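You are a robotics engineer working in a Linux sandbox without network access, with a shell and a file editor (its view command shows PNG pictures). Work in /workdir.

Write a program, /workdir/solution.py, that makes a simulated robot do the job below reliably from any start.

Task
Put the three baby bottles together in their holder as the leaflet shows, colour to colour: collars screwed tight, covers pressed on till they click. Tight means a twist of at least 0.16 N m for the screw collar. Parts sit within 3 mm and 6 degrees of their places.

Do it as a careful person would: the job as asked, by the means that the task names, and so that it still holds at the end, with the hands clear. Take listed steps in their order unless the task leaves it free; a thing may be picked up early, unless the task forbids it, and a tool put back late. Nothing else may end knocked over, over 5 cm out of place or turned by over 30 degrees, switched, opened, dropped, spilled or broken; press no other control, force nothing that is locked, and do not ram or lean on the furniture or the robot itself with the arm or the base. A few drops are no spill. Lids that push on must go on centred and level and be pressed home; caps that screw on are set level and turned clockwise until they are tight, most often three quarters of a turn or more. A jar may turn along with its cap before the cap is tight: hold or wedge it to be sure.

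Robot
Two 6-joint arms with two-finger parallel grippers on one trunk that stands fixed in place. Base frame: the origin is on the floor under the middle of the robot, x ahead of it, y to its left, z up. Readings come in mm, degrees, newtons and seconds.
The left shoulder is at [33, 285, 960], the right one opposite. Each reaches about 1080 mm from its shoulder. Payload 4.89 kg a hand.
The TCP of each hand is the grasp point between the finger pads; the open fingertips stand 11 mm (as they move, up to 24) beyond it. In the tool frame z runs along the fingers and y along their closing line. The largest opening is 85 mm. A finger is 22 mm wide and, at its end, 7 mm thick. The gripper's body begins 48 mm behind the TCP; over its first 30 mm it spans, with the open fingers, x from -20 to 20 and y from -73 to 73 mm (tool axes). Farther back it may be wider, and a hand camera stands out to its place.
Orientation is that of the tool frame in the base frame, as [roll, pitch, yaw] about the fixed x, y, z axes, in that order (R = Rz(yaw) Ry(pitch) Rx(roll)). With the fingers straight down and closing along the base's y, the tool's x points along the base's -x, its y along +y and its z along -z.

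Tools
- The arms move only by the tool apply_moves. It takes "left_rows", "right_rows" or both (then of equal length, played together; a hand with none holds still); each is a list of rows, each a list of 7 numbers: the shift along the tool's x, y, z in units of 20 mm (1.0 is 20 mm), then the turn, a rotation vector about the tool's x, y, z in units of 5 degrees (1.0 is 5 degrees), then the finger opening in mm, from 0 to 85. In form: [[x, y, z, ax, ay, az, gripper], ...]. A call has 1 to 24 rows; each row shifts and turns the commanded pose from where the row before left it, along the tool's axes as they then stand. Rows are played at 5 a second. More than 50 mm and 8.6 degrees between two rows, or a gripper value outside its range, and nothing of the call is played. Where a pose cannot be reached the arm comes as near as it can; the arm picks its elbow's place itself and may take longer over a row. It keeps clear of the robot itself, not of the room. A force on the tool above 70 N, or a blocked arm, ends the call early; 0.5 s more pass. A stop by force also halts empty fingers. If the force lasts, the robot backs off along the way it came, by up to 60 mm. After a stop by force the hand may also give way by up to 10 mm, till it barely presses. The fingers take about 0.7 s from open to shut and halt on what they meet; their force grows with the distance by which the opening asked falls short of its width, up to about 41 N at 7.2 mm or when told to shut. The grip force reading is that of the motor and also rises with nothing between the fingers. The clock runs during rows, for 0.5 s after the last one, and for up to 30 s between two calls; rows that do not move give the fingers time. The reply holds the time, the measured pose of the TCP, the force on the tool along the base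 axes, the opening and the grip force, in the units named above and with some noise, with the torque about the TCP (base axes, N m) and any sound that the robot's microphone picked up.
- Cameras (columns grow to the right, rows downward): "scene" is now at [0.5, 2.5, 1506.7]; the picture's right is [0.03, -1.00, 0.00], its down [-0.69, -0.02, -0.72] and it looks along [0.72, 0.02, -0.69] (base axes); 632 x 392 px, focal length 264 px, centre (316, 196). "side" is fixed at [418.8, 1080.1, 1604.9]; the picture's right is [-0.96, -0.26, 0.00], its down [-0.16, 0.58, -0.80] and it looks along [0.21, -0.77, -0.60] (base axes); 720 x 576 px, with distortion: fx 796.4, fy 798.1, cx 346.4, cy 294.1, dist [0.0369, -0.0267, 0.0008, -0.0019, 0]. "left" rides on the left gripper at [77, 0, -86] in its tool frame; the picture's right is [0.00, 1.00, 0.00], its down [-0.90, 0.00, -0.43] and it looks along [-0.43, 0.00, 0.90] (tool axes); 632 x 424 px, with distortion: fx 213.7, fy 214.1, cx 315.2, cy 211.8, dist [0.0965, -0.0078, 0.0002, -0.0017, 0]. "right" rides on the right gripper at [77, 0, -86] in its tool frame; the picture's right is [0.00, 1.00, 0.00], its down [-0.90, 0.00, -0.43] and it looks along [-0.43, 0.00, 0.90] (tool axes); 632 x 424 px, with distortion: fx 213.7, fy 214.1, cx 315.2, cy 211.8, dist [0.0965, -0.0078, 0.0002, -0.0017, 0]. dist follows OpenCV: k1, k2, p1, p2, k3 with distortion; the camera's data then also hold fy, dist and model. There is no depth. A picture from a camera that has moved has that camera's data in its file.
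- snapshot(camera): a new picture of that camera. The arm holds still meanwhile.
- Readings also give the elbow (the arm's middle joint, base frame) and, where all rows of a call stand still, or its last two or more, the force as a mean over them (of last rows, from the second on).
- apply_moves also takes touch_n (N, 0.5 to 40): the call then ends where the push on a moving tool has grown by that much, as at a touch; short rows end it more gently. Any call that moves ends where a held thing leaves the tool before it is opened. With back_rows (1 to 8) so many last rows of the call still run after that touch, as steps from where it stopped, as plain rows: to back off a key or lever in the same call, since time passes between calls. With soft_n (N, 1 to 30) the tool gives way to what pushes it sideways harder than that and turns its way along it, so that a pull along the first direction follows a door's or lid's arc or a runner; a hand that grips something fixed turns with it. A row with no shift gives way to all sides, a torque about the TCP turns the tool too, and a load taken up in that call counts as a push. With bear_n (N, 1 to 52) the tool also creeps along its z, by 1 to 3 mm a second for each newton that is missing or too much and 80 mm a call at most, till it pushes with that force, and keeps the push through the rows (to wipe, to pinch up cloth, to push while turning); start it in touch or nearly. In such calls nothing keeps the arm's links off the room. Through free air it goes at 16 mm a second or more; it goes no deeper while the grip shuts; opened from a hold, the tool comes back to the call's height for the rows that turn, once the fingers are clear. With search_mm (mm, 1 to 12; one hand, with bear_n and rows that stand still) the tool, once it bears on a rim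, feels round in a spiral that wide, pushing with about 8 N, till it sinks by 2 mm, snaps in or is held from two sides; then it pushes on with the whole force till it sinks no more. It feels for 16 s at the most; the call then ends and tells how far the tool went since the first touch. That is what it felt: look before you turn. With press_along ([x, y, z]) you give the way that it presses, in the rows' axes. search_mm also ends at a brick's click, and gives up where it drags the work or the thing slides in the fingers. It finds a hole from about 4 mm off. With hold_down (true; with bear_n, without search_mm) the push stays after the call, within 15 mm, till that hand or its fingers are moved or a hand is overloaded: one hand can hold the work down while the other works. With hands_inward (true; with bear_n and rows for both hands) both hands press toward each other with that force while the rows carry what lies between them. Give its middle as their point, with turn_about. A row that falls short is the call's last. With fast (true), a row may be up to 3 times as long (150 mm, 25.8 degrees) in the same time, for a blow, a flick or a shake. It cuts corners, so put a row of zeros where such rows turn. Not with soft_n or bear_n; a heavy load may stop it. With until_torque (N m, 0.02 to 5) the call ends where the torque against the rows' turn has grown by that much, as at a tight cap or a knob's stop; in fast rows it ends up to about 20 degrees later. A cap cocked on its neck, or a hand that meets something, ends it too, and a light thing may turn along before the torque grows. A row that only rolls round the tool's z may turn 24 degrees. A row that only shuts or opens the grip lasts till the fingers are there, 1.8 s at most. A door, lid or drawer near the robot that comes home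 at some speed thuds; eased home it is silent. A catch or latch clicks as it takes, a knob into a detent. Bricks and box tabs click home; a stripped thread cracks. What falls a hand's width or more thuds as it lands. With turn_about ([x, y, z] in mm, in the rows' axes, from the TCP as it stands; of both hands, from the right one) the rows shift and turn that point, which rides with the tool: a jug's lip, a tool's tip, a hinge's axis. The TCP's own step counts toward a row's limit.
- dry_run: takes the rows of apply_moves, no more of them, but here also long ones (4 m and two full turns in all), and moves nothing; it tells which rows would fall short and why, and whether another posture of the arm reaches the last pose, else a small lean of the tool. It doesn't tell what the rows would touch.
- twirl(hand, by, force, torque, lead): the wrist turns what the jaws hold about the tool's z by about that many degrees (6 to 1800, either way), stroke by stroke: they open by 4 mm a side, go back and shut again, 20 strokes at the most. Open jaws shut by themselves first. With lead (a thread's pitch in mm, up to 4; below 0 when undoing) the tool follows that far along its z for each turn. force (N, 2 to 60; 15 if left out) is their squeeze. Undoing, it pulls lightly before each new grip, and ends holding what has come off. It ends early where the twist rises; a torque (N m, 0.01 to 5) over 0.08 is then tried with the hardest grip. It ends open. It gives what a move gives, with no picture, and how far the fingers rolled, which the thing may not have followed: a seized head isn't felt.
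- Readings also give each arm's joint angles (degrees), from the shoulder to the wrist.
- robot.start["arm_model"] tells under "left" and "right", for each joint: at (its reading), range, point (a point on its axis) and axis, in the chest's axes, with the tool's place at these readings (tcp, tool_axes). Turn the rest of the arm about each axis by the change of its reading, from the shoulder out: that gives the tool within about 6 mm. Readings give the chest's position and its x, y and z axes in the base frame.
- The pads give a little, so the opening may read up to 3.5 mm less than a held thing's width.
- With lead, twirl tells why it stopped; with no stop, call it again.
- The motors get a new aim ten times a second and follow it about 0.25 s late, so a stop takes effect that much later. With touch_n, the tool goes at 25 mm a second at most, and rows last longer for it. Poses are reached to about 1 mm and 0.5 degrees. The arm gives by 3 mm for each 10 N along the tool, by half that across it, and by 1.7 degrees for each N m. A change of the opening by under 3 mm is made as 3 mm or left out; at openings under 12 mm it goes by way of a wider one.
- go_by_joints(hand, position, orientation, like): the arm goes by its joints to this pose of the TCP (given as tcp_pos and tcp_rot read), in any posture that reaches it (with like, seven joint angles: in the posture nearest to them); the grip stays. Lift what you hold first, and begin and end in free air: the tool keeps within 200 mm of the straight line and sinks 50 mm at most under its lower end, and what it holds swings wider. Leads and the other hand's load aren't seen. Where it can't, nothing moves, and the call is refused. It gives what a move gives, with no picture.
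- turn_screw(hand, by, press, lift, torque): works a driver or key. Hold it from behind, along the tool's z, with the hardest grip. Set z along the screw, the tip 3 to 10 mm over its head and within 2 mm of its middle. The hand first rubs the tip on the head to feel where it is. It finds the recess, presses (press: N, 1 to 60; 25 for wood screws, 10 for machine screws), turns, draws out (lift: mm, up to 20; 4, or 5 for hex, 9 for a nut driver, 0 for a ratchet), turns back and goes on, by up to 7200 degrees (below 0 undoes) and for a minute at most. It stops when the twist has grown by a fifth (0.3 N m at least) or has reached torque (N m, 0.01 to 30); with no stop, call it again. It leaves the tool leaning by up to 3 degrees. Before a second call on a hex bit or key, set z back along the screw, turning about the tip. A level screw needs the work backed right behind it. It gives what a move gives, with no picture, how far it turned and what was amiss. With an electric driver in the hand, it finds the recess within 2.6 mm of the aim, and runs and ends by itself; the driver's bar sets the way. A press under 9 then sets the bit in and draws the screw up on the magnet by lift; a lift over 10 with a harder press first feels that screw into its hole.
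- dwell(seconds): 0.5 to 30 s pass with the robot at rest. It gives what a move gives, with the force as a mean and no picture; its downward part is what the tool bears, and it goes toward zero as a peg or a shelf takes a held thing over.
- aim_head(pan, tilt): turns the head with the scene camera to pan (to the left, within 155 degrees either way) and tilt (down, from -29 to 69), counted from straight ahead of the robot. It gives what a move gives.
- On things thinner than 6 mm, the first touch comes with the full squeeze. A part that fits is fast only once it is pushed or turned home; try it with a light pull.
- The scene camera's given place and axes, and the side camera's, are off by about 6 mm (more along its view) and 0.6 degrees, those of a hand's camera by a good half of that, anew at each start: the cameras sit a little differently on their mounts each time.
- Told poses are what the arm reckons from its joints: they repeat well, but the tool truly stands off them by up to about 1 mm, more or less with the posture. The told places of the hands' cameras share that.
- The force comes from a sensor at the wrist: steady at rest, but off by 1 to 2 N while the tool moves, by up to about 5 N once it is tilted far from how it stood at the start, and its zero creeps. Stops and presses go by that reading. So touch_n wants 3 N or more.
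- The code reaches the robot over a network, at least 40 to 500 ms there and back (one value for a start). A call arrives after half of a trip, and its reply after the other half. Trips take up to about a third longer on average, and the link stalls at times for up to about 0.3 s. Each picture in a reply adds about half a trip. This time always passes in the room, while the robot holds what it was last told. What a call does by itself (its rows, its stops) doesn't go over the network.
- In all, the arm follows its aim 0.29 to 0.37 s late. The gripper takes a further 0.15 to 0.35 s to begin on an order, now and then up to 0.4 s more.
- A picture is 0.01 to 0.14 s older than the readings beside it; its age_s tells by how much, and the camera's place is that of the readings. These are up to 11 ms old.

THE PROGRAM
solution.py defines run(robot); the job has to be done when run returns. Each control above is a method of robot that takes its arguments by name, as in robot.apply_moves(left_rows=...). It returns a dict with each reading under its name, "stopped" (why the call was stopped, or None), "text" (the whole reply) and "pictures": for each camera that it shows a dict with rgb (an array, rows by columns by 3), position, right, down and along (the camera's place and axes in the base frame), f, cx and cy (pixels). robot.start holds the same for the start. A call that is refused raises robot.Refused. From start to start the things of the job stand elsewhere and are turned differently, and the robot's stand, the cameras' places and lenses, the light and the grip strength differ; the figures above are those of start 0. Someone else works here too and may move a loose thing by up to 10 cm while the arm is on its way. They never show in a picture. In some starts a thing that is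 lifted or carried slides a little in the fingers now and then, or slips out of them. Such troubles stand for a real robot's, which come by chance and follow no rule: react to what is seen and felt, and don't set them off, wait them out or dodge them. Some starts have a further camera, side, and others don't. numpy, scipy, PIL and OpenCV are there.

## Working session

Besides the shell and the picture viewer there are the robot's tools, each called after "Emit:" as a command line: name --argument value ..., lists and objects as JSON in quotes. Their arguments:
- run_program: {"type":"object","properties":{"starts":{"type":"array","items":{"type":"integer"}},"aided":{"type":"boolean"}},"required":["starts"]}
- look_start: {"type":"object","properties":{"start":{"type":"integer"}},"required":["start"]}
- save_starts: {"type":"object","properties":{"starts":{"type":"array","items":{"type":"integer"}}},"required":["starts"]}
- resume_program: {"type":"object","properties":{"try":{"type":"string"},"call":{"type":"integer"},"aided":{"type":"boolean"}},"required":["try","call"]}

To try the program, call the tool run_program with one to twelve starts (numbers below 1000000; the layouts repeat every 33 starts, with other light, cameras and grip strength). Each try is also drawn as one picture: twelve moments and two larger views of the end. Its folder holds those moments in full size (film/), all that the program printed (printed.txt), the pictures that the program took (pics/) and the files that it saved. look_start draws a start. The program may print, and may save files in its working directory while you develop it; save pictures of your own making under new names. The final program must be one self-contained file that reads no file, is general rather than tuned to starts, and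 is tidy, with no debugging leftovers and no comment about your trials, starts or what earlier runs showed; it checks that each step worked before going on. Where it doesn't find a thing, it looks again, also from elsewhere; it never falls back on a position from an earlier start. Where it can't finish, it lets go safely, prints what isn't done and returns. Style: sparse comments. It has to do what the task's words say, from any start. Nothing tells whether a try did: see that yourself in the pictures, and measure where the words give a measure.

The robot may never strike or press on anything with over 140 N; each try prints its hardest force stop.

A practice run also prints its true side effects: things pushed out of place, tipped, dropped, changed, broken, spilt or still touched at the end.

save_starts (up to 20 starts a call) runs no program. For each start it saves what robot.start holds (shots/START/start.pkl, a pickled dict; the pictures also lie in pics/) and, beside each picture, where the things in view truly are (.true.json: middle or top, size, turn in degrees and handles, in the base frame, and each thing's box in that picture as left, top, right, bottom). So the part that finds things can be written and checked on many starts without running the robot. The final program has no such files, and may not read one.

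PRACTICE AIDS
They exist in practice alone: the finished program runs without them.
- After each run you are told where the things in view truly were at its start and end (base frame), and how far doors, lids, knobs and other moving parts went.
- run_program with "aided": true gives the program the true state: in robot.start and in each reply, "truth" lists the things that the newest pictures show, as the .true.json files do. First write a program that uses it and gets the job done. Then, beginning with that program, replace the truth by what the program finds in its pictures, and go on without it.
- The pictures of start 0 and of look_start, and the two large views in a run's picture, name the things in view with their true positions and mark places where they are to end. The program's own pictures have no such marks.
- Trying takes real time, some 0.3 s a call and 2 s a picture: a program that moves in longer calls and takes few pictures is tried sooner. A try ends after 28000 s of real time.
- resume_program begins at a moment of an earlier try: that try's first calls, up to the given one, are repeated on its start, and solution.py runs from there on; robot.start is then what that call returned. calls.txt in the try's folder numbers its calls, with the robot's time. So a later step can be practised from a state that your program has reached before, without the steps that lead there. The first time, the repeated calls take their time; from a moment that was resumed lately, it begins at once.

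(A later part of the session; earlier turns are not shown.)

```bash
cd /workdir; cat parts/p9_job.py
```

```text
# ---------------------------------------------------------------- the job

# Poses of the right hand over the table (place, yaw, lean); the left hand takes their mirror images.
SURVEY = [((640, -315, 1030), 0, 0), ((690, -225, 1000), -70, 0), ((620, -185, 960), -10, 10), ((830, -285, 1040), 10, 10),
          ((640, -425, 980), 70, 0), ((740, -315, 1030), 150, 0)]
TABLE_MIDDLE = np.array([0.0, 45.0, 0.0])
TEAT_SQUEEZE = 9.0
# Grips for screwing (height of the fingertips, width), and strokes (grip, press, turn). Only the step bears a hard press.
COLLAR_BODY, COLLAR_STEP, COLLAR_OPENING, PITCH = (3.0, 49.0), (14.6, 45.0), 62.0, 3.3
STROKES = [(COLLAR_BODY, 11, 320), (COLLAR_STEP, 35, 280), (COLLAR_STEP, 35, 280), (COLLAR_STEP, 48, 200)]
STOP_TWIST, TIGHT_TWIST, LEAST_TURN = 0.28, 0.22, 250.0
PROBES = [(0, 0), (2.5, 0), (-2.5, 0), (0, 2), (0, -2)]
ATTEMPTS, STALLS = 30, 9


class Job:
    def __init__(self, robot):
        self.arms = [Arm(robot, hand) for hand in HANDS]
        self.scene = None
        self.fastened, self.inspected = set(), set()
        self.turns, self.stalls = collections.Counter(), collections.Counter()

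    # ---- getting about

    def obstacles(self, without=()):
        if self.scene is None:
            return Obstacles(np.full(Table.SIZE, 880, np.float32), np.zeros(Table.SIZE, np.float32))
        return self.scene.obstacles(without)

    def travel(self, arm, place, axes, alone=True):
        for other in self.arms:
            if alone and other is not arm:
                self.park(other)
        legs = route(arm.hand, (arm.place, arm.axes), (place, axes), self.obstacles([arm.part]), arm.carried())
        if legs is None:
            raise Mishap(f'the {arm.hand} arm has no clear way')
        for leg in legs:
            arm.follow(list(zip(*pose_at(arm.hand, leg)[:2])))

    def park(self, arm):
        if norm(arm.place - PARKED * MIRROR[arm.hand]) > 20:
            self.travel(arm, PARKED * MIRROR[arm.hand], facing_down(), alone=False)

    # ---- looking

    def sweep(self):
        """Pictures of the whole table from the free hands."""
        views = []
        for arm in self.arms:
            if arm.hold is None:
                flip, own, arm.opening = MIRROR[arm.hand], [], 85.0
                for place, yaw, lean in SURVEY:
                    self.travel(arm, place * flip + TABLE_MIDDLE, facing_down(yaw * flip[1], lean))
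                    own.append(arm.look())
                balance(own)
                views += own
        return views

    def look_around(self, spot):
        """Pictures of one spot from several sides."""
        obstacles, views = self.obstacles(), []
        free = sorted((arm for arm in self.arms if arm.hold is None), key=lambda arm: norm(arm.place - spot))
        arm, poses = max(((arm, viewpoints(arm, spot, obstacles)) for arm in free), key=lambda choice: len(choice[1]))
        arm.opening = 85.0
        for pose in poses:
            self.travel(arm, *pose)
            views.append(arm.look())
        return views

    def survey(self):
        views = self.sweep()
        table = Table(views)
        calibrate(find(views, RINGS + PARTS[-6:], table, thorough=False), views, table, (6, 4, 3, 2))
        table = Table(views)
        things = find(views, RINGS + PARTS, table)
        if sum(thing.kind == 'ring' for thing in things) < 3:
            views += self.look_around(np.append(table.spots[table.ground == MAT].mean(0), 870))
            things = find(views, RINGS + PARTS, table)
        if sum(thing.kind == 'ring' for thing in things) < 3:
            raise Mishap('the holder was not found')
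        calibrate(things, views, table, (3, 2, 2))
        self.scene = Scene(table, things)
        DBG.note('survey', self, len(things), [arm.camera.mount for arm in self.arms])  # DEV

    def hunt(self, views=()):
        """Looks all over the table and on the stacks for the parts whose place isn't known."""
        scene, views = self.scene, list(views) + self.sweep()
        scene.loose += find(views, scene.missing, scene.table, scene.things)
        for y in (0, -330, 330):
            if scene.missing:
                close = self.look_around(np.append(scene.stacks['pink'][0].foot[:2] + [0, y], MAT + 20))
                for colour, stack in scene.stacks.items():
                    due = ORDER[min(len(stack), len(ORDER)) - 1]
                    if y == 0 and (due, colour_of(due, colour)) in scene.missing:
                        self.sight_on_stack(close, scene.seat(due, colour), colour)
                views += close
        if scene.missing:
            scene.loose += find(views, scene.missing, scene.table, scene.things, raised=25)
        DBG.note('search', self, 'hunt', scene.missing)  # DEV

    def search(self, part):
        """Looks for a part that isn't where it was, and for what it may have knocked: round that place, then everywhere."""
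        scene, spot = self.scene, np.append(part.heart[:2], MAT + 30)
        scene.loose = [thing for thing in scene.loose if thing is not part]
        scene.unsure = [spot]
        views, lost = self.look_around(spot), [part]
        for thing in [thing for thing in scene.loose if norm(thing.heart - spot) < 200]:
            trial = thing.copy()
            fit([trial], views, (3, 2), NUDGED, [other for other in scene.things if other is not thing])
            DBG.fitted('review', views[-1], thing, trial)  # DEV
            if trial.seen > 40 and trial.score < 0.6 * SURE[thing.kind] or norm(trial.heart - thing.heart) > 4:
                scene.loose.remove(thing)
                lost.append(thing)
        for colour, stack in scene.stacks.items():
            if norm((stack[0].foot - spot)[:2]) < 60 and part in lost and self.sight_on_stack(views, part, colour):
                lost.remove(part)
        if lost:
            area = np.clip(spot[:2] + [[-220], [220]], *WORK_AREA)
            found = find(views, [(thing.kind, thing.colour) for thing in lost], scene.table, scene.things, area, raised=10)
            scene.loose += found
            DBG.note('search', self, len(lost), found)  # DEV
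            if len(found) < len(lost):
                self.hunt(views)
        scene.unsure = []

    def sight_on_stack(self, views, part, colour):
        """Whether the part is on that stack; it joins the stack if it belongs there and sits properly."""
        scene = self.scene
        seat, trials = scene.seat(part.kind, colour), []
        askew = itertools.product((3, 14), [heading(azimuth, 25) for azimuth in range(0, 360, 45)] if len(views) > 1 else [])
        for lift, axis in [(lift, UP) for lift in (0, 6, 12, 18)] + list(askew):
            trials.append(Thing(part.kind, part.colour, seat.foot + UP * lift, axis))
            fit(trials[-1:], views, (5, 4, 3, 2) if axis is UP else (8, 6, 5, 4, 3, 2), FREE, scene.things)
            if trials[-1].score > 0.8 * SURE[part.kind]:
                break
        best = max(trials, key=lambda trial: trial.score)
        DBG.fitted('placed', views[-1], seat, best)  # DEV
        if best.score < 0.55 * SURE[part.kind]:
            return False
        off = best.heart - seat.heart
        seated = norm(off[:2]) < 3.5 and abs(off[2]) < 5.5 and best.tilt < 7
        if seated and colour in scene.waiting_for(part.kind) and seat.colour == part.colour:
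            scene.stacks[colour].append(seat)
        elif len(views) > 1:
            scene.loose.append(best)
        return seated or len(views) > 1

    def review(self, view, target):
        """Refines the target's place, and returns the loose parts near it that are no longer where they were."""
        scene, gone = self.scene, []
        for thing in scene.loose:
            if norm(thing.heart - target.heart) > 240:
                continue
            trial = thing.copy()
            others = [other for other in scene.things if other is not thing]
            fit([trial], [view], (4, 3, 2), STANDING / 2 if thing.tilt < 0.1 else NUDGED, others)
            DBG.fitted('review' if thing is not target else 'target', view, thing, trial)  # DEV
            if trial.seen > 30 and trial.score < (0.5 if thing is target else 0.3) * SURE[thing.kind]:
                gone.append(thing)
            elif thing is target:
                thing.foot, thing.axis = trial.foot, trial.axis
        return gone

    def sight_hold(self, arm, view):
        """Measures how the part lies in the fingers; tells whether that could be made out."""
        part = arm.load()
        best = fit_held(part, view)
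        DBG.fitted('hold', view, part, best, arm.axes)  # DEV
        if best.score < 0.35 * SURE[part.kind]:
            return False
        arm.hold.foot, arm.hold.axis = arm.axes.T @ (best.foot - arm.place), arm.axes.T @ best.axis
        return True

    def sight_holder(self, view, colour, hiding=()):
        """Follows the holder's drift, then that of one stack within its ring; tells whether the holder is still there."""
        scene = self.scene
        others, stack = scene.things + list(hiding), scene.stacks[colour]
        before = stack[-1].copy()
        if fit(scene.built, [view], (6, 4, 2), SLIDING, others) < 0.25 and stack[0].seen > 30:
            DBG.fitted('holder lost', view, before, stack[-1], group=scene.built)  # DEV
            self.find_holder()
            return False
        fit(stack[1:] or stack, [view], (2.5, 1.5), STANDING * [0.2, 0.2, 1, 1, 1, 1], others)
        # A flat view says little about the distance along it.
        sight = unit(stack[-1].heart - view.eye)
        along = unit(sight * [1, 1, 0])
        doubtful = along * ((stack[-1].foot - before.foot) @ along) * ramp(-sight[2], 0.8, 0.4)
        for thing in scene.built:
            thing.foot = thing.foot - doubtful
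        DBG.fitted('holder', view, before, stack[-1], group=scene.built)  # DEV
        return True

    def find_holder(self):
        scene = self.scene
        middle = scene.stacks['pink'][0].foot
        scene.unsure = [middle]
        views = self.look_around(middle + UP * 30)
        scene.unsure = []
        rings = find(views, RINGS, scene.table, scene.loose, np.clip(middle[:2] + [[-230], [230]], *WORK_AREA), thorough=False)
        if len(rings) > 1:
            new, old = (np.array([ring.foot for ring in row]) for row in (rings, [scene.stacks[r.colour][0] for r in rings]))
            yaw = np.degrees(np.angle(complex(*(new[0] - new[1])[:2]) / complex(*(old[0] - old[1])[:2])))
            for thing in scene.built:
                thing.move(np.append((new - old).mean(0) * [1, 1, 0], UP * yaw), old.mean(0))
        fit(scene.built, views, (6, 4, 2), SLIDING, scene.things)

    # ---- taking and putting

    def grasp(self, thing, pick):
        """Comes down from above and shuts the fingers on the thing; tells whether they hold it."""
        arm, hold = pick.arm, pick.hold
        place, axes = hold.pose_near(thing, pick.axes)
        arm.reach(place + way_out(axes) * (pick.rise - 10), axes)
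        arm.feel(place, axes, 5)
        DBG.note('at part', self, arm.place - place, arm.stopped)  # DEV
        if norm(arm.place - place) < 4:
            arm.grip(hold.width - TEAT_SQUEEZE if thing.kind == 'teat' else 0.0)
            DBG.note('gripped', self, arm.width, arm.force)  # DEV
            if max(arm.opening + 1.2, 0.85 * hold.width - 4) < arm.width < hold.width + 4:
                return True
            arm.grip(pick.opening)
        arm.rise(pick.rise, way_out(axes))
        return False

    def take(self, part, pick):
        arm, hold = pick.arm, pick.hold
        arm.opening = pick.opening
        self.travel(arm, pick.above, pick.axes)
        gone = self.review(arm.look(), part)
        for thing in gone:
            self.search(thing)
        if gone:
            raise Mishap(f'a {gone[0].kind} has been moved')
        if not self.grasp(part, pick):
            self.search(part)
            raise Mishap(f'the fingers missed the {part.kind}')
        self.scene.loose.remove(part)
        arm.hold, arm.part, hold.taken_at = hold, part, part.tilt
        hold.foot = arm.axes.T @ (part.foot - arm.place) * [1, 0, 1]
        arm.rise(pick.rise, way_out(arm.axes))

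    def let_go(self, arm, height):
        part, width = arm.load(), arm.hold.width
        arm.hold = None
        arm.grip(width + 12)
        arm.rise(height)
        arm.part = None
        return part

    def hover(self, arm, goal, colour=None):
        """Brings the held part right over goal(); returns the tool's pose with the part down there."""
        for _ in range(4):
            thing, obstacles, rise = goal()
            put = Stop(arm, arm.hold, thing, obstacles, (12,), rise)
            if put.cost == np.inf:
                break
            self.travel(arm, put.above, put.axes)
            view = arm.look()
            if not self.sight_hold(arm, view) and colour:
                break
            if colour and not self.sight_holder(view, colour, [arm.load()]):
                continue
            place, axes = arm.hold.pose_near(goal()[0], arm.axes)
            if norm(place - put.place) < 6 and norm(turn_of(axes @ put.axes.T)) < 5:
                arm.reach(place + UP * (rise - 8), axes)
                return place, axes
        raise Mishap(f'the {arm.part.kind} lies badly in the fingers')

    def insert(self, arm, colour):
        scene, kind = self.scene, arm.part.kind
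        for along, across in PROBES:
            place, axes = self.hover(arm, lambda: scene.goal(kind, colour, arm.part), colour)
            aside = axes[:, 1] * across + np.cross(UP, axes[:, 1]) * along
            place = place + aside
            arm.reach(arm.place + aside, axes)
            arm.feel(place - UP * 5, axes, 5, slow=20 if kind == 'teat' else 11)
            DBG.note('lowered', self, arm.place - place, arm.stopped, arm.force, arm.width)  # DEV
            if kind == 'teat' and arm.place[2] - place[2] < DROPS_IN[kind]:
                # The flattened teat is tight on the vent's knob: let it spring back, and push its flange down.
                arm.feel(place, axes, 12, slow=20)
                DBG.note('pushed', self, arm.place - place, arm.stopped, arm.force, arm.width)  # DEV
                arm.grip(30)
                arm.feel(place - UP * 5, axes, 5, slow=20)
                DBG.note('caged', self, arm.place - place, arm.stopped, arm.force, arm.width)  # DEV
                break
            if arm.place[2] - place[2] < DROPS_IN[kind]:
                break
            arm.rise(place[2] + HOVER[kind] - arm.place[2])
        else:
            raise Mishap(f'the {kind} would not go into place')
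        part = self.let_go(arm, HOVER[kind] + 10)
        if kind in ('collar', 'cover'):  # these are checked by feel as they are fastened
            return scene.stacks[colour].append(scene.seat(kind, colour))
        if angle_between(arm.axes[:, 2], -UP) > 20:
            for pose in sorted(viewpoints(arm, part.heart, self.obstacles()), key=lambda pose: norm(turn_of(pose[1] @ arm.axes.T)))[:1]:
                self.travel(arm, *pose)
        view = arm.look()
        if self.sight_holder(view, colour, [scene.seat(kind, colour)]) and self.sight_on_stack([view], part, colour):
            self.sight_holder(view, colour)
        else:
            self.search(part)

    def lay_down(self, arm, goal):
        place, axes = self.hover(arm, lambda: goal)
        arm.feel(place - UP * 4, axes, 4, slow=10)
        DBG.note('laid', self, arm.place - place, arm.stopped, arm.force, arm.width)  # DEV
        self.search(self.let_go(arm, LOOK_RISE))

    def install(self, kind):
        """Puts one part of that kind onto its stack, or lays one down so that it can be."""
        scene = self.scene
        fitting = {part: [c for c in scene.waiting_for(kind) if colour_of(kind, c) == part.colour]
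                   for part in sorted(scene.loose, key=lambda part: -part.tilt) if part.kind == kind}
        due = [part for part, colours in fitting.items() if colours]
        if not due:
            self.stalls[kind] += 3
            return self.hunt()
        for part in due:
            goals = {colour: scene.goal(kind, colour, part) for colour in fitting[part]}
            straight = next(plans(self.arms, part, scene.around(part), goals.values(), True), NO_PLAN)
            aside = scene.detour(self.arms, part, goals.values()) if straight[0] > AWKWARD else NO_PLAN
            direct = straight[0] < aside[0] + AWKWARD / 2
            cost, pick, put = straight if direct else aside
            if cost == np.inf:
                continue
            DBG.note('plan' if direct else 'plan aside', self, part, pick.arm.hand, pick.hold.slant, pick.cost, put.cost, '' if direct else put.thing)  # DEV
            try:
                self.take(part, pick)
                if direct:
                    return self.insert(pick.arm, next(colour for colour, goal in goals.items() if goal[0] is put.thing))
                return self.lay_down(pick.arm, (put.thing, put.obstacles, put.rise))
            except Mishap:
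                pick.arm.failures[kind, part.colour, pick.hold.slant] += 1
                raise
        self.stalls[kind] += 1
        self.push_out(due[self.stalls[kind] % len(due)])

    def push_out(self, part):
        """Pushes a part that the fingers can't get round into the open."""
        cost, *push = self.scene.push(self.arms, part)
        try:
            if cost == np.inf:
                raise Mishap(f'the {part.colour} {part.kind} is out of reach')
            arm, start, end, axes = push
            arm.opening = FORK
            DBG.note('nudge', self, part, part.axis, arm.hand, end - start, angle_between(axes[:, 2], -UP), abs(axes[:, 1] @ unit(end - start)), start[2])  # DEV
            self.travel(arm, start + UP * 60, axes)
            if not arm.feel(start, axes, 4):
                arm.feel(end, axes, 5)
            DBG.note('dragged', self, arm.place - start, arm.stopped, arm.force)  # DEV
            arm.rise(60)
        finally:
            self.search(part)

    def bring_holder_near(self):
        """Draws the holder toward the robot if a ring is too far away for screwing."""
        scene = self.scene
        shift = scene.holder_shift()
        if norm(shift) == 0:
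            return
        ring = scene.stacks['pink'][0]
        pick = min((Stop(arm, Hold('ring', *GRIPS['ring'][0], slant), ring, scene.obstacles([ring]), (20,), LOOK_RISE)
                    for arm in self.arms for slant in (0, -15, 15)), key=lambda stop: stop.cost)
        if pick.cost == np.inf:
            return
        arm, arm.opening = pick.arm, pick.opening
        DBG.note('drag', self, shift, arm.hand, pick.cost)  # DEV
        self.travel(arm, pick.above, pick.axes)
        if not self.sight_holder(arm.look(), 'pink') or not self.grasp(ring, pick):
            raise Mishap('the fingers missed the holder')
        before = arm.place
        arm.feel(arm.place + shift, arm.axes, 10)
        for thing in scene.built:
            thing.foot = thing.foot + (arm.place - before) * [1, 1, 0]
        arm.grip(pick.opening)
        arm.rise(LOOK_RISE)
        self.find_holder()

    # ---- screwing and pressing

    def best_arm(self, thing, obstacles, width, poses):
        """The arm and the pose, out of poses(arm), that are best for working on the thing."""
        choices = []
        for arm in self.arms:
            places, axes = map(np.array, zip(*poses(arm)))
            cost = appraise(arm, places, axes, obstacles, hand_points(width + 12 * (width > 0), width), 20)
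            choices.append((cost.min() - 3 * (norm(arm.place - thing.foot) < 250), arm, places[cost.argmin()], axes[cost.argmin()]))
        cost, *choice = min(choices, key=lambda choice: choice[0])
        if cost == np.inf:
            raise Mishap(f'the {thing.colour} {thing.kind} is out of reach')
        return choice

    def grip_collar(self, arm, collar, axes, height, width):
        """Shuts the fingers on the collar's body or upper step, and tells whether they are on it."""
        arm.roll_to(axes)
        place = collar.foot + UP * (height + finger_reach(width))
        arm.reach(np.append(place[:2], arm.place[2]), axes)
        for _ in range(3):
            arm.feel(place, axes, 5)
            arm.grip(0)
            DBG.note('on collar', self, arm.place - place, arm.width, arm.force, arm.moment)  # DEV
            excess = arm.width - width
            if -1.7 < excess < 2 and abs(arm.place[2] - place[2]) < 1.6:
                return True
            place = place + UP * np.sign(excess) * 1.3
            arm.grip(COLLAR_OPENING)
        return False

    def stroke(self, arm, collar, press, angle):
        """Turns the collar, pressing so that the bottle can't spin along; tells whether the twist rose."""
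        slack, roll, width = arm.moment[2], arm.joints[5], arm.width
        arm.bear(press)
        DBG.note('bearing', self, arm.place - collar.foot, arm.width, arm.force, arm.moment)  # DEV
        rolls = np.linspace(0, angle, 25)[1:]
        stopped = arm.play([(arm.place, arm.axes @ turn(UP * r)) for r in rolls], bear_n=press, until_torque=STOP_TWIST)
        held = 'torque' in arm.stopped if stopped else abs(arm.moment[2] - slack) > TIGHT_TWIST
        held = held and abs(arm.width - width) < 3
        self.turns[collar] = max(self.turns[collar] + (arm.joints[5] - roll) * MIRROR[arm.hand][1], 0)
        DBG.note('turned', self, arm.place - collar.foot, self.turns[collar], held, arm.width, arm.force, arm.moment)  # DEV
        collar.foot[2] = max(SET_DOWN['collar'] - self.turns[collar] / 360 * PITCH, HOME['collar'])
        arm.grip(COLLAR_OPENING)
        arm.rise(collar.foot[2] + 50 - arm.place[2])
        return held

    def screw(self, colour):
        stack = self.scene.stacks[colour]
        collar = stack[-1]
        place = collar.foot + UP * (COLLAR_STEP[0] + finger_reach(COLLAR_STEP[1]))
        arm, _, start = self.best_arm(collar, self.obstacles(stack), COLLAR_STEP[1], lambda arm: [(place, wound_back(arm.hand, place))])
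        arm.opening = COLLAR_OPENING
        self.travel(arm, place + UP * 45, start)
        if not self.sight_holder(arm.look(), colour):
            raise Mishap('the holder has been moved')
        for grip, press, angle in STROKES[self.turns[collar] > LEAST_TURN:]:
            if not self.grip_collar(arm, collar, start, *grip):
                break
            if self.stroke(arm, collar, press, angle):
                back = self.turns[collar] + 40
                if self.turns[collar] > LEAST_TURN:
                    self.fastened.add(collar)
                elif self.grip_collar(arm, collar, start @ turn(UP * back), *COLLAR_BODY):  # it jammed askew on the thread
                    self.stroke(arm, collar, 8, -back)
                break
        arm.rise(collar.foot[2] + 85 - arm.place[2])
        if collar not in self.fastened:
            if self.turns[collar] == 0:
                self.search(stack.pop())
            raise Mishap(f'the {colour} collar did not come tight')

    def press(self, colour):
        stack = self.scene.stacks[colour]
        cover = stack[-1]
        spot = cover.foot + UP * cover.shape.top
        arm, place, axes = self.best_arm(cover, self.obstacles(stack), 0, lambda arm: pressing_poses(arm.hand, spot))
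        arm.opening = 0.0
        self.travel(arm, place + UP * 20, axes)
        arm.reach(place + UP * 15, axes)
        arm.feel(place - UP * 6, axes, 6, slow=12)
        DBG.note('on cover', self, arm.place - place, arm.stopped, arm.force)  # DEV
        on_top = abs(arm.place[2] - place[2]) < 4
        for force in (34, 46):
            if on_top and cover not in self.fastened:
                arm.bear(force, 5)
                DBG.note('pressed', self, arm.place - place, arm.force, 'snap' in arm.text)  # DEV
                if 'snap' in arm.text or 'click' in arm.text:
                    cover.foot[2] = HOME['cover']
                    self.fastened.add(cover)
        arm.rise(30)
        if cover not in self.fastened:
            self.search(stack.pop())
            raise Mishap(f'the {colour} cover did not click')

    # ---- the whole

    def free_hand(self, arm):
        """Lays down what the hand still holds, or finds what it has lost."""
        if arm.hold is not None:
            part, obstacles = arm.load(), self.obstacles([arm.part])
            for tilt in sorted(LAID_AT[part.kind], key=lambda tilt: abs(tilt - arm.hold.taken_at)) + [part.tilt]:
                goals = [(Stop(arm, arm.hold, *goal[:2], (12,), goal[2]).cost, goal) for goal in self.scene.lay_downs(part, obstacles, tilt)]
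                cost, goal = min(goals, key=lambda choice: choice[0], default=(np.inf, None))
                if cost < np.inf:
                    return self.lay_down(arm, goal)
        elif arm.part is not None:
            part, arm.part = arm.part, None
            self.search(part)

    def inspect(self, kind):
        """Makes sure that the parts of this kind are all still on their stacks, before they are covered."""
        scene = self.scene
        views = self.look_around(scene.stacks['pink'][0].foot + UP * 90)
        fit(scene.built, views, (4, 2), SLIDING, scene.things)
        self.inspected.add(kind)
        for colour, stack in scene.stacks.items():
            if stack[-1].kind == kind:
                part = stack.pop()
                if not self.sight_on_stack(views, part, colour):
                    self.search(part)

    def next_step(self, kind):
        for arm in self.arms:
            if arm.part is not None:
                return lambda: self.free_hand(arm)
        fasten = dict(collar=self.screw, cover=self.press).get(kind)
        for colour, stack in self.scene.stacks.items():
            if fasten and stack[-1].kind == kind and stack[-1] not in self.fastened:
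                return lambda: fasten(colour)
        if self.scene.waiting_for(kind) and self.stalls[kind] < STALLS:
            self.inspected.discard(kind)
            return lambda: self.install(kind)
        if not fasten and kind not in self.inspected:
            return lambda: self.inspect(kind)
        return None

    def attempt(self, step, *arguments):
        try:
            step(*arguments)
        except (Mishap, ValueError) as mishap:
            print(f'Note: {mishap}.')
            DBG.say('MISHAP', str(mishap))  # DEV

    def assemble(self):
        if self.scene.missing:
            self.attempt(self.hunt)
        self.attempt(self.bring_holder_near)
        for kind in ORDER:
            for _ in range(ATTEMPTS):
                step = self.next_step(kind)
                if step is None:
                    break
                DBG.checkpoint(self, not any(arm.part for arm in self.arms))  # DEV
                self.attempt(step)

    def withdraw(self):
        for arm in self.arms * 2:
            if arm.hold is not None:
                self.attempt(self.free_hand, arm)
        for arm in self.arms * 2:
            self.attempt(self.park, arm)

    def undone(self):
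        if self.scene is None:
            return ['nothing is assembled']
        left = []
        for colour, stack in self.scene.stacks.items():
            left += [f'{colour} {t.kind} not fast' for t in stack if t.kind in ('collar', 'cover') and t not in self.fastened]
            left += [f'no {kind} on the {colour} place' for kind in ORDER[len(stack) - 1:]]
        return left


def run(robot):
    job = Job(robot)
    DBG.begin(job)  # DEV
    for _ in range(3):
        if job.scene is None:
            job.attempt(job.survey)
    if job.scene is not None:
        job.assemble()
    job.withdraw()
    print('Not done: ' + '; '.join(job.undone()) + '.' if job.undone() else 'The three bottles are assembled.')
```

```bash
cd /workdir; cat parts/p0_head.py parts/p1_shapes.py parts/p2_hand.py parts/p6_plan.py
```

```text
"""Assembles three baby bottles in their holder: bottles, vent tubes, teats, collars, covers.

Lengths are in mm, angles in degrees, forces in N. Places are in the robot's base frame.
"""
import collections
import functools
import itertools

import cv2
import numpy as np
from scipy import ndimage
from scipy.spatial.transform import Rotation

HANDS = ('left', 'right')
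COLOURS = ('green', 'pink', 'yellow')
TABLE, MAT, PLATE = 740.0, 748.0, 752.0
UP = np.array([0.0, 0.0, 1.0])
norm = np.linalg.norm


def unit(v):
    return v / np.maximum(norm(v, axis=-1, keepdims=True), 1e-9)


def turn(rotvec):
    return Rotation.from_rotvec(np.radians(rotvec)).as_matrix()


def turn_of(R):
    return np.degrees(Rotation.from_matrix(R).as_rotvec())


def angle_between(a, b):
    return float(np.degrees(np.arccos(np.clip(unit(a) @ unit(b), -1, 1))))


def heading(azimuth, tilt=90.0):
    """The direction that leans from the vertical by tilt, toward azimuth."""
    a, t = np.radians(azimuth), np.radians(tilt)
    return np.array([np.cos(a) * np.sin(t), np.sin(a) * np.sin(t), np.cos(t)])


def frame_about(axis):
    x, y, z = axis
    first = unit(np.array([z, 0.0, -x]) if abs(y) < 0.9 else np.array([0.0, z, -y]))
    a, b, c = first
    return np.array([first, [y * c - z * b, z * a - x * c, x * b - y * a], axis]).T



def frame_with(axis, side):
    side = unit(side - axis * (side @ axis))
    return np.column_stack([np.cross(side, axis), side, axis])

# ---------------------------------------------------------------- shapes

class Shape:
    """A solid of revolution, from its counter-clockwise outline of (radius, height) corners."""
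    CELL = 0.25

    def __init__(self, outline):
        self.corner = np.array(outline, float)
        self.step = np.roll(self.corner, -1, 0) - self.corner
        self.normal = unit(self.step[:, ::-1] * [1, -1])
        before = np.roll(self.normal, 1, 0)
        bend = np.arctan2(before[:, 0] * self.normal[:, 1] - before[:, 1] * self.normal[:, 0],
                          (before * self.normal).sum(1))
        self.convex, self.sharp = bend > 0, abs(bend) > 0.8
        self.bisector = before + self.normal
        self.radius, self.top = self.corner.max(0)
        self.foot = self.corner[:, 1].min()
        self.reach = np.arange(0.9, np.hypot(2 * self.radius, self.top - self.foot), 1.3)
        solid = np.zeros((int(self.top / self.CELL) + 8, int(self.radius / self.CELL) + 8), np.uint8)
        cv2.fillPoly(solid, [np.int32((self.corner / self.CELL + [0, 3]) * 16)], 1, shift=4)
        self.solid = cv2.erode(solid, np.ones((3, 3), np.uint8)) > 0

    @functools.lru_cache(maxsize=None)
    def skin(self, spacing, lift=0.0):
        """Points spread over the outer surface, raised off it by lift."""
        points = []
        for corner, step, normal in zip(self.corner, self.step, self.normal):
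            count = int(np.ceil(norm(step) / spacing)) * (normal[0] > -0.1)
            for k in range(count):
                r, z = corner + step * (k + 0.5) / count + normal * lift
                around = np.linspace(0, 2 * np.pi, max(int(2 * np.pi * r / spacing), 1), endpoint=False) + k
                points += [(max(r, 0) * np.cos(a), max(r, 0) * np.sin(a), z) for a in around]
        return np.array(points)

    def blocks(self, points, ways):
        """Which of the rays, given in the shape's own frame, pass through it."""
        p = points[:, None].astype(np.float32) + ways[:, None].astype(np.float32) * self.reach[:, None].astype(np.float32)
        rows = np.clip(p[..., 2] / self.CELL + 3.5, 0, self.solid.shape[0] - 1).astype(int)
        cols = np.minimum(np.hypot(p[..., 0], p[..., 1]) / self.CELL + 0.5, self.solid.shape[1] - 1).astype(int)
        return self.solid[rows, cols].any(1)

    def edges(self, eye, spacing):
        """The edges seen from eye: points, tangents, outward normals, and whether they are on the outline."""
        r, z = self.corner.T
        nr, nz = self.normal.T
        rho, phi0 = max(np.hypot(eye[0], eye[1]), 1e-6), np.arctan2(eye[1], eye[0])
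        count = np.clip(2 * np.pi * r / spacing, 6, 72).astype(int) * (r > 0)
        i = np.repeat(np.arange(len(r)), count)
        phi = (np.arange(len(i)) - np.repeat(np.cumsum(count) - count, count) + 0.5) * 2 * np.pi / count[i]
        dr, dz = rho * np.cos(phi) - r[i], eye[2] - z[i]
        front, front_before = nr[i] * dr + nz[i] * dz > 0, nr[i - 1] * dr + nz[i - 1] * dz > 0
        keep = ((front != front_before) & self.convex[i]) | (front & front_before & self.sharp[i])
        i, phi, crease = i[keep], phi[keep], (front & front_before)[keep]

        limb = (r - nz * (eye[2] - z) / np.where(abs(nr) > 1e-6, nr, 1e-6)) / rho
        count = np.round(norm(self.step, axis=1) / spacing).astype(int) * ((abs(limb) < 0.98) & (nr > 0) & (r > 0))
        j = np.repeat(np.arange(len(r)), count)
        share = np.tile((np.arange(len(j)) - np.repeat(np.cumsum(count) - count, count) + 0.5) / count[j], 2)
        phi = np.concatenate([phi, np.arccos(limb[j]), -np.arccos(limb[j])]) + phi0
        j = np.tile(j, 2)

        c, s = np.cos(phi), np.sin(phi)

        def swept(rz):
            return np.stack([rz[:, 0] * c, rz[:, 0] * s, rz[:, 1]], 1)

        points = swept(np.vstack([self.corner[i], self.corner[j] + self.step[j] * share[:, None]]))
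        outward = swept(np.vstack([self.bisector[i], self.normal[j]]))
        tangent = swept(np.vstack([np.zeros((len(i), 2)), self.step[j]]))
        tangent[:len(i), 0], tangent[:len(i), 1] = -s[:len(i)], c[:len(i)]
        way = unit(eye - points)
        seen = ~self.blocks(points, way)
        outline = ~np.concatenate([crease, np.zeros(len(j), bool)]) & ~self.blocks(points, -way)
        return points[seen], tangent[seen], outward[seen], outline[seen]


class Band(Shape):
    """The coloured band round a bottle, of which only the near side shows."""

    def edges(self, eye, spacing):
        points, tangent, outward, _ = super().edges(eye, spacing)
        near = (points * (eye - points))[:, :2].sum(1) > -1
        outward[abs(outward[:, 2]) > 0.5, :2] = 0
        return points[near], tangent[near], outward[near], near[near]


class Glass(Shape):
    def edges(self, eye, spacing):
        edges = super().edges(eye, spacing)
        bare = (edges[0][:, 2] < SHAPES['band'].foot) | (edges[0][:, 2] > SHAPES['band'].top)
        return [column[bare] for column in edges]


SHAPES = dict(
    band=Band([(0, 28), (26.2, 28), (26.2, 62), (0, 62)]),
    shoulder=Shape([(0, 62), (26, 62), (26, 76), (0, 76)]),
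    bottle=Glass([(0, 0), (24, 0), (25.7, 2), (25.9, 76), (20.3, 84), (20, 102), (17.8, 102), (17.6, 84), (0, 84)]),
    vent=Shape([(0, 0), (2.4, 0), (3.9, 2.3), (3.9, 62), (15, 62), (17.3, 68), (19, 68), (19, 70), (10, 70), (10, 82),
                (8.2, 84), (0, 84)]),
    teat=Shape([(11, 0), (19, 0), (19, 3), (14, 3), (14, 16), (12.6, 21), (5.6, 28.6), (5.2, 33), (6, 36.5), (4.8, 39.6),
                (0, 39.6), (0, 18), (11, 16)]),
    collar=Shape([(21.3, 0), (24.5, 0), (24.5, 13.5), (22.5, 13.5), (22.5, 18.3), (21.5, 19.5), (14.8, 19.5),
                  (14.8, 16.3), (21.3, 16.3)]),
    cover=Shape([(23, 0), (24.8, 0), (24.8, 22), (22.5, 40), (17, 46), (0, 46), (0, 43), (20, 38), (23, 22)]),
    ring=Shape([(27.4, 0), (29.4, 0), (29.4, 18), (27.8, 18)]),
    peg=Shape([(4.8, 0), (8, 0), (8, 66), (4.8, 66)]))


# ---------------------------------------------------------------- the gripper's shape, in the tool frame

def finger_reach(width):
    """How far the fingertips stand beyond the TCP."""
    return np.sqrt(57.5 ** 2 - (width / 2 - 5.7) ** 2) - 33.0


def finger_links(width):
    """Each link of the two fingers as a (y, z) outline and half its width in x."""
    y, tip = width / 2, finger_reach(width)
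    links = [([(y, tip), (y + 7, tip), (y + 10, tip - 36), (y, tip - 38)], 11),
             ([(y + 7, tip - 3), (y + 12.5, tip - 8), (y + 12.5, tip - 36), (y + 7, tip - 36)], 6),
             ([(y + 1, tip - 38), (y + 12, tip - 33), (y + 31, tip - 47), (y + 30, tip - 56), (y + 2, tip - 50)], 14),
             ([(y + 2, tip - 40), (y + 13, tip - 42), (20, -82), (7, -76)], 20),
             ([(y + 19, tip - 52), (y + 32, tip - 50), (y * 0.3 + 56, -92 + (85 - width) * 0.28), (30, -90)], 14)]
    return [(np.array(outline) * [side, 1], half) for outline, half in links for side in (1, -1)]



def prism(outline, half, spacing):
    """Points on the sides of a (y, z) outline drawn out along x."""
    rim = np.vstack([np.linspace(a, b, int(np.ceil(norm(b - a) / spacing)), endpoint=False)
                     for a, b in zip(outline, np.roll(outline, -1, 0))])
    return np.array([(x, y, z) for x in np.linspace(-half, half, int(np.ceil(2 * half / spacing)) + 1) for y, z in rim])


def box(x, y, z, spacing):
    return prism(np.array([(-y, z[0]), (y, z[0]), (y, z[1]), (-y, z[1])]), np.ptp(x) / 2, spacing) + [np.mean(x), 0, 0]


@functools.lru_cache(maxsize=None)
def hand_points(opening, width):
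    """Points on the hand as it closes from opening to width: x, y, z and the extra room that each wants."""
    links = finger_links(opening)
    barrel = [heading(azimuth) * 38 + UP * z for azimuth in range(0, 360, 24) for z in range(-100, -261, -20)]
    groups = [([prism(*link, 5.5) for link in links[:4] + finger_links(width)[:2]], 0),
              ([prism(*link, 10) for link in links[4:]], 2),
              ([box((-20, 20), 22, (-52, -100), 14), box((63, 98), 16, (-85, -118), 12), box((38, 63), 10, (-105, -125), 14),
                box((-54, -28), 18, (-83, -123), 14), np.array(barrel)], 6)]
    return np.vstack([np.column_stack([p, np.full(len(p), extra)]) for points, extra in groups for p in points])


# ---------------------------------------------------------------- the arms' geometry (the left one mirrors the right)

MIRROR = dict(left=np.array([1.0, -1.0, 1.0]), right=np.ones(3))
SHOULDER = np.array([60.0, -420.0, 960.0])
SIDESTEP, UPPER_ARM, FOREARM, WRIST, HAND_LENGTH = 134.0, 425.0, 392.0, 100.0, 242.0
JOINT_RANGE = np.array([[-100, 100], [-85, 105], [16, 150], [-55, 190], [22, 158], [-169, 169]])
TRAVEL_LEVEL, CARRY_LIMIT = MAT + 112, 950
PARKED = np.array([470.0, -540.0, 1130.0])
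LENS, GAZE = np.array([77.0, 0.0, -86.0]), np.array([-0.43, 0.0, 0.9])
WRIST_BALL = 45 * np.array([-UP] + [heading(azimuth, tilt) for tilt in (95, 135) for azimuth in range(0, 360, 60)])


def arm_plane(swing):
    c, s = np.cos(swing), np.sin(swing)
    return np.stack([c, s, 0 * c], -1), np.stack([-s, c, 0 * c], -1)


def joints_for(hand, places, axes):
    """The joint angles for these tool poses; the arm stretches straight toward those beyond its reach."""
    flip = MIRROR[hand]
    x, z = axes[..., 0] * flip, axes[..., 2] * flip
    wrist = places * flip - HAND_LENGTH * z - SHOULDER
    swing = np.arctan2(wrist[..., 1], wrist[..., 0]) - np.arcsin(SIDESTEP / np.maximum(norm(wrist[..., :2], axis=-1), SIDESTEP))
    out, side = arm_plane(swing)
    pitch = np.pi / 2 + np.arctan2(-(z * out).sum(-1), -z[..., 2])
    link = out * np.sin(pitch)[..., None] + UP * np.cos(pitch)[..., None]
    r, h = ((wrist - WRIST * link) * out).sum(-1), (wrist - WRIST * link)[..., 2]
    elbow = np.arccos(np.clip((r * r + h * h - UPPER_ARM ** 2 - FOREARM ** 2) / (2 * UPPER_ARM * FOREARM), -1, 1))
    lift = np.arctan2(r, h) - np.arctan2(FOREARM * np.sin(elbow), UPPER_ARM + FOREARM * np.cos(elbow))
    roll = np.arctan2((x * np.cross(link, z)).sum(-1), -(x * link).sum(-1))
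    bend = np.arccos(np.clip((z * side).sum(-1), -1, 1))
    return np.degrees(np.stack([swing, lift, elbow, lift + elbow + np.pi / 2 - pitch, bend, roll], -1))


def pose_at(hand, joints):
    """The tool's places and axes at these joint angles, and points along the wrist and forearm."""
    swing, lift, elbow, nod, bend, roll = np.radians(np.moveaxis(joints, -1, 0))[..., None]
    out, side = arm_plane(swing[..., 0])
    pitch = lift + elbow + np.pi / 2 - nod
    upper, fore, link = (out * np.sin(a) + UP * np.cos(a) for a in (lift, lift + elbow, pitch))
    z = np.cross(side, link) * np.sin(bend) + side * np.cos(bend)
    x = np.cross(link, z) * np.sin(roll) - link * np.cos(roll)
    end = SHOULDER + UPPER_ARM * upper + FOREARM * fore
    wrist = end + SIDESTEP * side + WRIST * link
    spine = ([wrist, wrist - 25 * z] + [wrist - k * link for k in (50, 110)] + [end + k * side for k in (-15, 35, 85)]
             + [end - k * fore for k in (60, 120, 180)])
    flip = MIRROR[hand]
    axes = np.stack([x * flip, np.cross(z * flip, x * flip), z * flip], -1)
    return (wrist + HAND_LENGTH * z) * flip, axes, np.stack(spine, -2) * flip


def within_range(joints):
    return ((joints >= JOINT_RANGE[:, 0]) & (joints <= JOINT_RANGE[:, 1])).all(-1)


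def facing_down(yaw=0.0, lean=0.0):
    return turn(UP * yaw) @ turn([0, -lean, 0]) @ np.diag([-1.0, 1.0, -1.0])


def wound_back(hand, place):
    """The tool's axes, fingers down, from which the wrist can turn farthest clockwise."""
    return facing_down() @ turn(UP * (-160 - joints_for(hand, place, facing_down())[5] * MIRROR[hand][1]))


def pressing_poses(hand, spot):
    """Tool poses that have the shut fingertips on the spot: upright, or leaning for more reach."""
    x, y, _ = spot - SHOULDER * MIRROR[hand]
    yaw = np.degrees(np.arctan2(y, x))
    upright = [(facing_down(yaw + roll), 0) for roll in range(0, 360, 30)]
    leaning = [(facing_down(yaw, lean) @ turn(UP * 90 * way), 7 * way) for lean in (8, 16) for way in (-1, 1)]
    return [(spot - axes @ [0, -edge, finger_reach(0)], axes) for axes, edge in upright + leaning]


# ---------------------------------------------------------------- keeping clear

class Obstacles:
    """A height map of what the hands must keep clear of, swollen by a series of margins."""
    MARGINS = (0, 2, 4, 6, 9, 13, 18, 24)
    AISLE = (-720, 860)

    def __init__(self, ground, heights):
        self.ground, self.heights = ground, heights
        discs = [cv2.getStructuringElement(cv2.MORPH_ELLIPSE, (margin // 2 * 2 + 1,) * 2) for margin in self.MARGINS]
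        self.floors = np.dstack([np.int16(cv2.dilate(heights, disc) + margin + 0.5) for disc, margin in zip(discs, self.MARGINS)])

    def gap(self, hand, joints, carried):
        """The least room left round the arm, and the points that its tool carries, in each posture."""
        places, axes, spine = pose_at(hand, joints)
        arm = (spine[:, :, None] + WRIST_BALL).reshape(len(joints), -1, 3)
        points = np.hstack([places[:, None] + carried[:, :3] @ axes.transpose(0, 2, 1), arm])
        extra = np.append(carried[:, 3], np.full(arm.shape[1], 10))
        cells = Table.cells(points)
        beside = np.append(-4, self.MARGINS)[(points[..., 2:] > self.floors[cells]).sum(-1)] - extra
        below = 4 * (points[..., 2] - self.ground[cells] - extra - 1)
        wall = np.minimum(points[..., 1] - self.AISLE[0], self.AISLE[1] - points[..., 1])
        other_hand = norm(spine - (PARKED + UP * 130) * MIRROR[hand] * [1, -1, 1], axis=2).min(1) - 240
        return np.minimum(np.minimum(np.minimum(beside, below), wall).min(1), other_hand)


def climb(hand, place, axes, rise):
    """Joint angles on the way straight up; at full stretch the hand draws in."""
    way = []
    for height in np.linspace(0, rise, int(np.ceil(rise / 30)) + 1):
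        inward = unit((SHOULDER * MIRROR[hand] - place) * [1, 1, 0])
        choices = joints_for(hand, place + UP * height + np.outer(np.arange(0, 150, 3), inward), axes)
        way.append(choices[np.argmax(choices[:, 2] > JOINT_RANGE[2, 0] - 2)])
    return np.array(way)


def crossing(hand, start, end):
    """Joint angles between two postures, spaced for one row each."""
    places, axes, _ = pose_at(hand, np.linspace(start, end, 21))
    turns = [norm(turn_of(a.T @ b)) for a, b in zip(axes, axes[1:])]
    return np.linspace(start, end, int(20 * max(norm(np.diff(places, axis=0), axis=1).max() / 40, max(turns) / 7.5)) + 2)


def route(hand, start, end, obstacles, carried, ceiling=1120):
    """The lowest clear way between two poses, as up to three legs: up, across and down."""
    ends = obstacles.gap(hand, np.array([joints_for(hand, *pose) for pose in (start, end)]), carried)
    lows = [place[2] + (carried[:, :3] @ axes[2]).min() for place, axes in (start, end)]
    lowest = max(min(lows), TRAVEL_LEVEL if norm(start[0] - end[0]) > 70 else 0)
    for level in sorted({lowest, max(lows + [lowest])} | {z for z in range(830, ceiling + 1, 30) if z > lowest}):
        up, down = (climb(hand, *pose, max(level - low, 0)) for pose, low in zip((start, end), lows))
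        across = crossing(hand, up[-1], down[-1])
        wanted = 12 if len(across) > 3 else min(12, ends.min())
        if (obstacles.gap(hand, np.linspace(up[-1], down[-1], 3 * len(across)), carried).min() >= wanted
                and all(obstacles.gap(hand, leg, carried).min() >= min(gap, 4) - 2 for leg, gap in zip((up, down), ends))):
            return [leg[1:] for leg in (up, across, down[::-1]) if len(leg) > 1]
    return None


# ---------------------------------------------------------------- choosing grips

# For each kind: from which end the grip is measured (1: foot), how far the fingers stay from that end, and the width there.
# The first grip is the one to assemble with; the others serve to lay a part down another way.
GRIPS = dict(bottle=[(1, 54, 51), (1, 24, 51), (-1, 34, 51)], vent=[(1, 73, 20), (-1, 26, 8), (1, 34, 8)],
             teat=[(1, 4.5, 28), (1, 28, 11), (-1, 7, 28)], collar=[(1, 3, 49), (-1, 7, 49)], cover=[(1, 7, 49), (-1, 26, 49)],
             ring=[(1, 5, 58)])
LOOK_RISE = 80.0


def way_out(axes):
    """The steepest direction that runs between the pads."""
    return unit(UP - axes[..., 1] * axes[..., 2, 1:2])


class Hold:
    """How a part lies in the hand: its foot and axis in the tool's frame."""

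    def __init__(self, kind, end, clear, width, slant):
        self.kind, self.width, self.slant, self.taken_at = kind, width, slant, 0.0
        along, side = heading(0, 180 - slant), np.copysign(1, slant)
        beyond = min(np.interp(abs(slant), [0, 15, 30, 45, 60, 90], [-11, -6, -2, 0, 2, 7]), width / 2)
        corner = np.array([-11 * side, 0, finger_reach(width)])
        origin = corner - beyond * side * heading(0, 90 - slant) - clear * along
        self.foot, self.axis = origin + along * SHAPES[kind].top * (end < 0), along * end

    def points(self):
        skin = Thing(self.kind, None, self.foot, self.axis).skin(6)
        return np.column_stack([skin, np.zeros(len(skin))])

    def fits(self):
        x, y, z, _ = self.points().T
        fouls_pad = (abs(x) < 12) & (abs(y) > self.width / 2 + 2) & (z < finger_reach(self.width) + 1)
        return not (fouls_pad | (abs(x) < 24) & (z < -40)).any()

    def poses(self, thing):
        """The tool poses, all round the part's axis, that have the part where the thing is."""
        level = np.cross(UP, thing.axis) if 0.5 < thing.tilt < 179.5 else np.array([0.0, 1.0, 0.0])
        spins = turn(np.outer(np.arange(0, 360, 15), UP))
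        axes = frame_with(thing.axis, level) @ spins @ frame_with(self.axis, np.array([0.0, 1.0, 0.0])).T
        return thing.foot - axes @ self.foot, axes

    def pose_near(self, thing, axes):
        """The tool pose, turned least from these axes, that has the part where the thing is."""
        now = axes @ self.axis
        axes = turn(unit(np.cross(now, thing.axis)) * angle_between(now, thing.axis)) @ axes
        return thing.foot - axes @ self.foot, axes


def holds(kind, assembling):
    every = [Hold(kind, *grip, slant) for grip in GRIPS[kind][:1 if assembling else None] for slant in range(-90, 91, 15)]
    return [hold for hold in every if hold.fits()]


def appraise(arm, places, axes, obstacles, carried, rise):
    """The cost of working at each pose, coming from rise above it; infinite where that can't be done."""
    joints = joints_for(arm.hand, places, axes)
    above = joints_for(arm.hand, places + way_out(axes) * rise, axes)
    lean = np.degrees(np.arccos(np.clip(-axes[:, 2, 2], -1, 1)))
    usable = within_range(joints) & within_range(above) & (abs(joints - above)[:, 5] < 90) & (lean < 80) & (abs(axes[:, 2, 1]) < 0.52)
    gap = np.full(len(places), -1.0)
    if usable.any():
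        gap[usable] = np.minimum(obstacles.gap(arm.hand, joints[usable], carried),
                                 obstacles.gap(arm.hand, (2 * joints + above)[usable] / 3, carried))
    cost = (0.4 * np.maximum(10 - gap, 0) ** 2 + (lean / 25) ** 2 + (4 * axes[:, 2, 1]) ** 2 + ((joints[:, 4] - 90) / 30) ** 2
            + 4 * ramp(above[:, 2], 45, 16) + 3 * ramp(joints[:, 0], 25, 60) + abs(joints - arm.joints).max(1) / 90)
    return np.where(gap >= 2, cost, np.inf)


class Stop:
    """The cheapest way for the arm to have its hand at the thing, with the fingers open by one of the spreads."""

    def __init__(self, arm, hold, thing, obstacles, spreads, rise):
        self.arm, self.hold, self.thing, self.obstacles, self.rise = arm, hold, thing, obstacles, rise
        places, axes = hold.poses(thing)
        costs = np.array([appraise(arm, places, axes, obstacles, hand_points(hold.width + spread, hold.width), rise) + 6 * k
                          for k, spread in enumerate(spreads)])
        k, n = np.unravel_index(costs.argmin(), costs.shape)
        self.cost, self.place, self.axes, self.opening = costs[k, n], places[n], axes[n], hold.width + spreads[k]
        self.above = self.place + way_out(self.axes) * rise


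def connected(pick, put):
    """Whether there is a clear way to the pick, and a low one with the load on to the put."""
    hand, start, end = pick.arm.hand, (pick.above, pick.axes), (put.above, put.axes)
    loaded = np.vstack([hand_points(pick.hold.width, pick.hold.width), pick.hold.points()])
    return (route(hand, (PARKED * MIRROR[hand], facing_down()), start, pick.obstacles, hand_points(pick.opening, pick.opening))
            and route(hand, start, end, pick.obstacles, loaded, CARRY_LIMIT))


def plans(arms, part, around, goals, assembling):
    """Ways to take the part and bring it to one of the goals (thing, obstacles, rise): (cost, pick, put), cheapest first."""
    found = []
    for arm, hold in itertools.product(arms, holds(part.kind, assembling)):
        pick = Stop(arm, hold, part, around, (20, 9), LOOK_RISE)
        for goal, obstacles, rise in goals if pick.cost < np.inf else ():
            put = Stop(arm, hold, goal, obstacles, (12,), rise)
            if put.cost < np.inf:
                awkward = abs(hold.slant) / 8 + 2 * (hold.slant != 0) + 2 * arm.failures[part.kind, part.colour, hold.slant]
                found.append((pick.cost + put.cost + awkward, pick, put))
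    return (plan for plan in sorted(found, key=lambda plan: plan[0]) if connected(*plan[1:]))


def viewpoints(arm, spot, obstacles):
    """Tool poses from which the hand's camera sees the spot from different sides, in the order to visit them."""
    outward = unit((spot - SHOULDER * MIRROR[arm.hand]) * [1, 1, 0])
    found = []
    for side in range(0, 360, 90):
        axes = np.array([turn(np.cross(outward, UP) * lean) @ facing_down(side + yaw) for lean in (0, 15, 30) for yaw in (0, -20, 20)])
        places = spot - axes @ (LENS + 290 * GAZE)
        cost = appraise(arm, places, axes, obstacles, hand_points(85, 85) + [0, 0, 0, 8], 0)
        if cost.min() < np.inf:
            found.append((places[cost.argmin()], axes[cost.argmin()]))
    return sorted(found, key=lambda pose: joints_for(arm.hand, *pose)[5])
```

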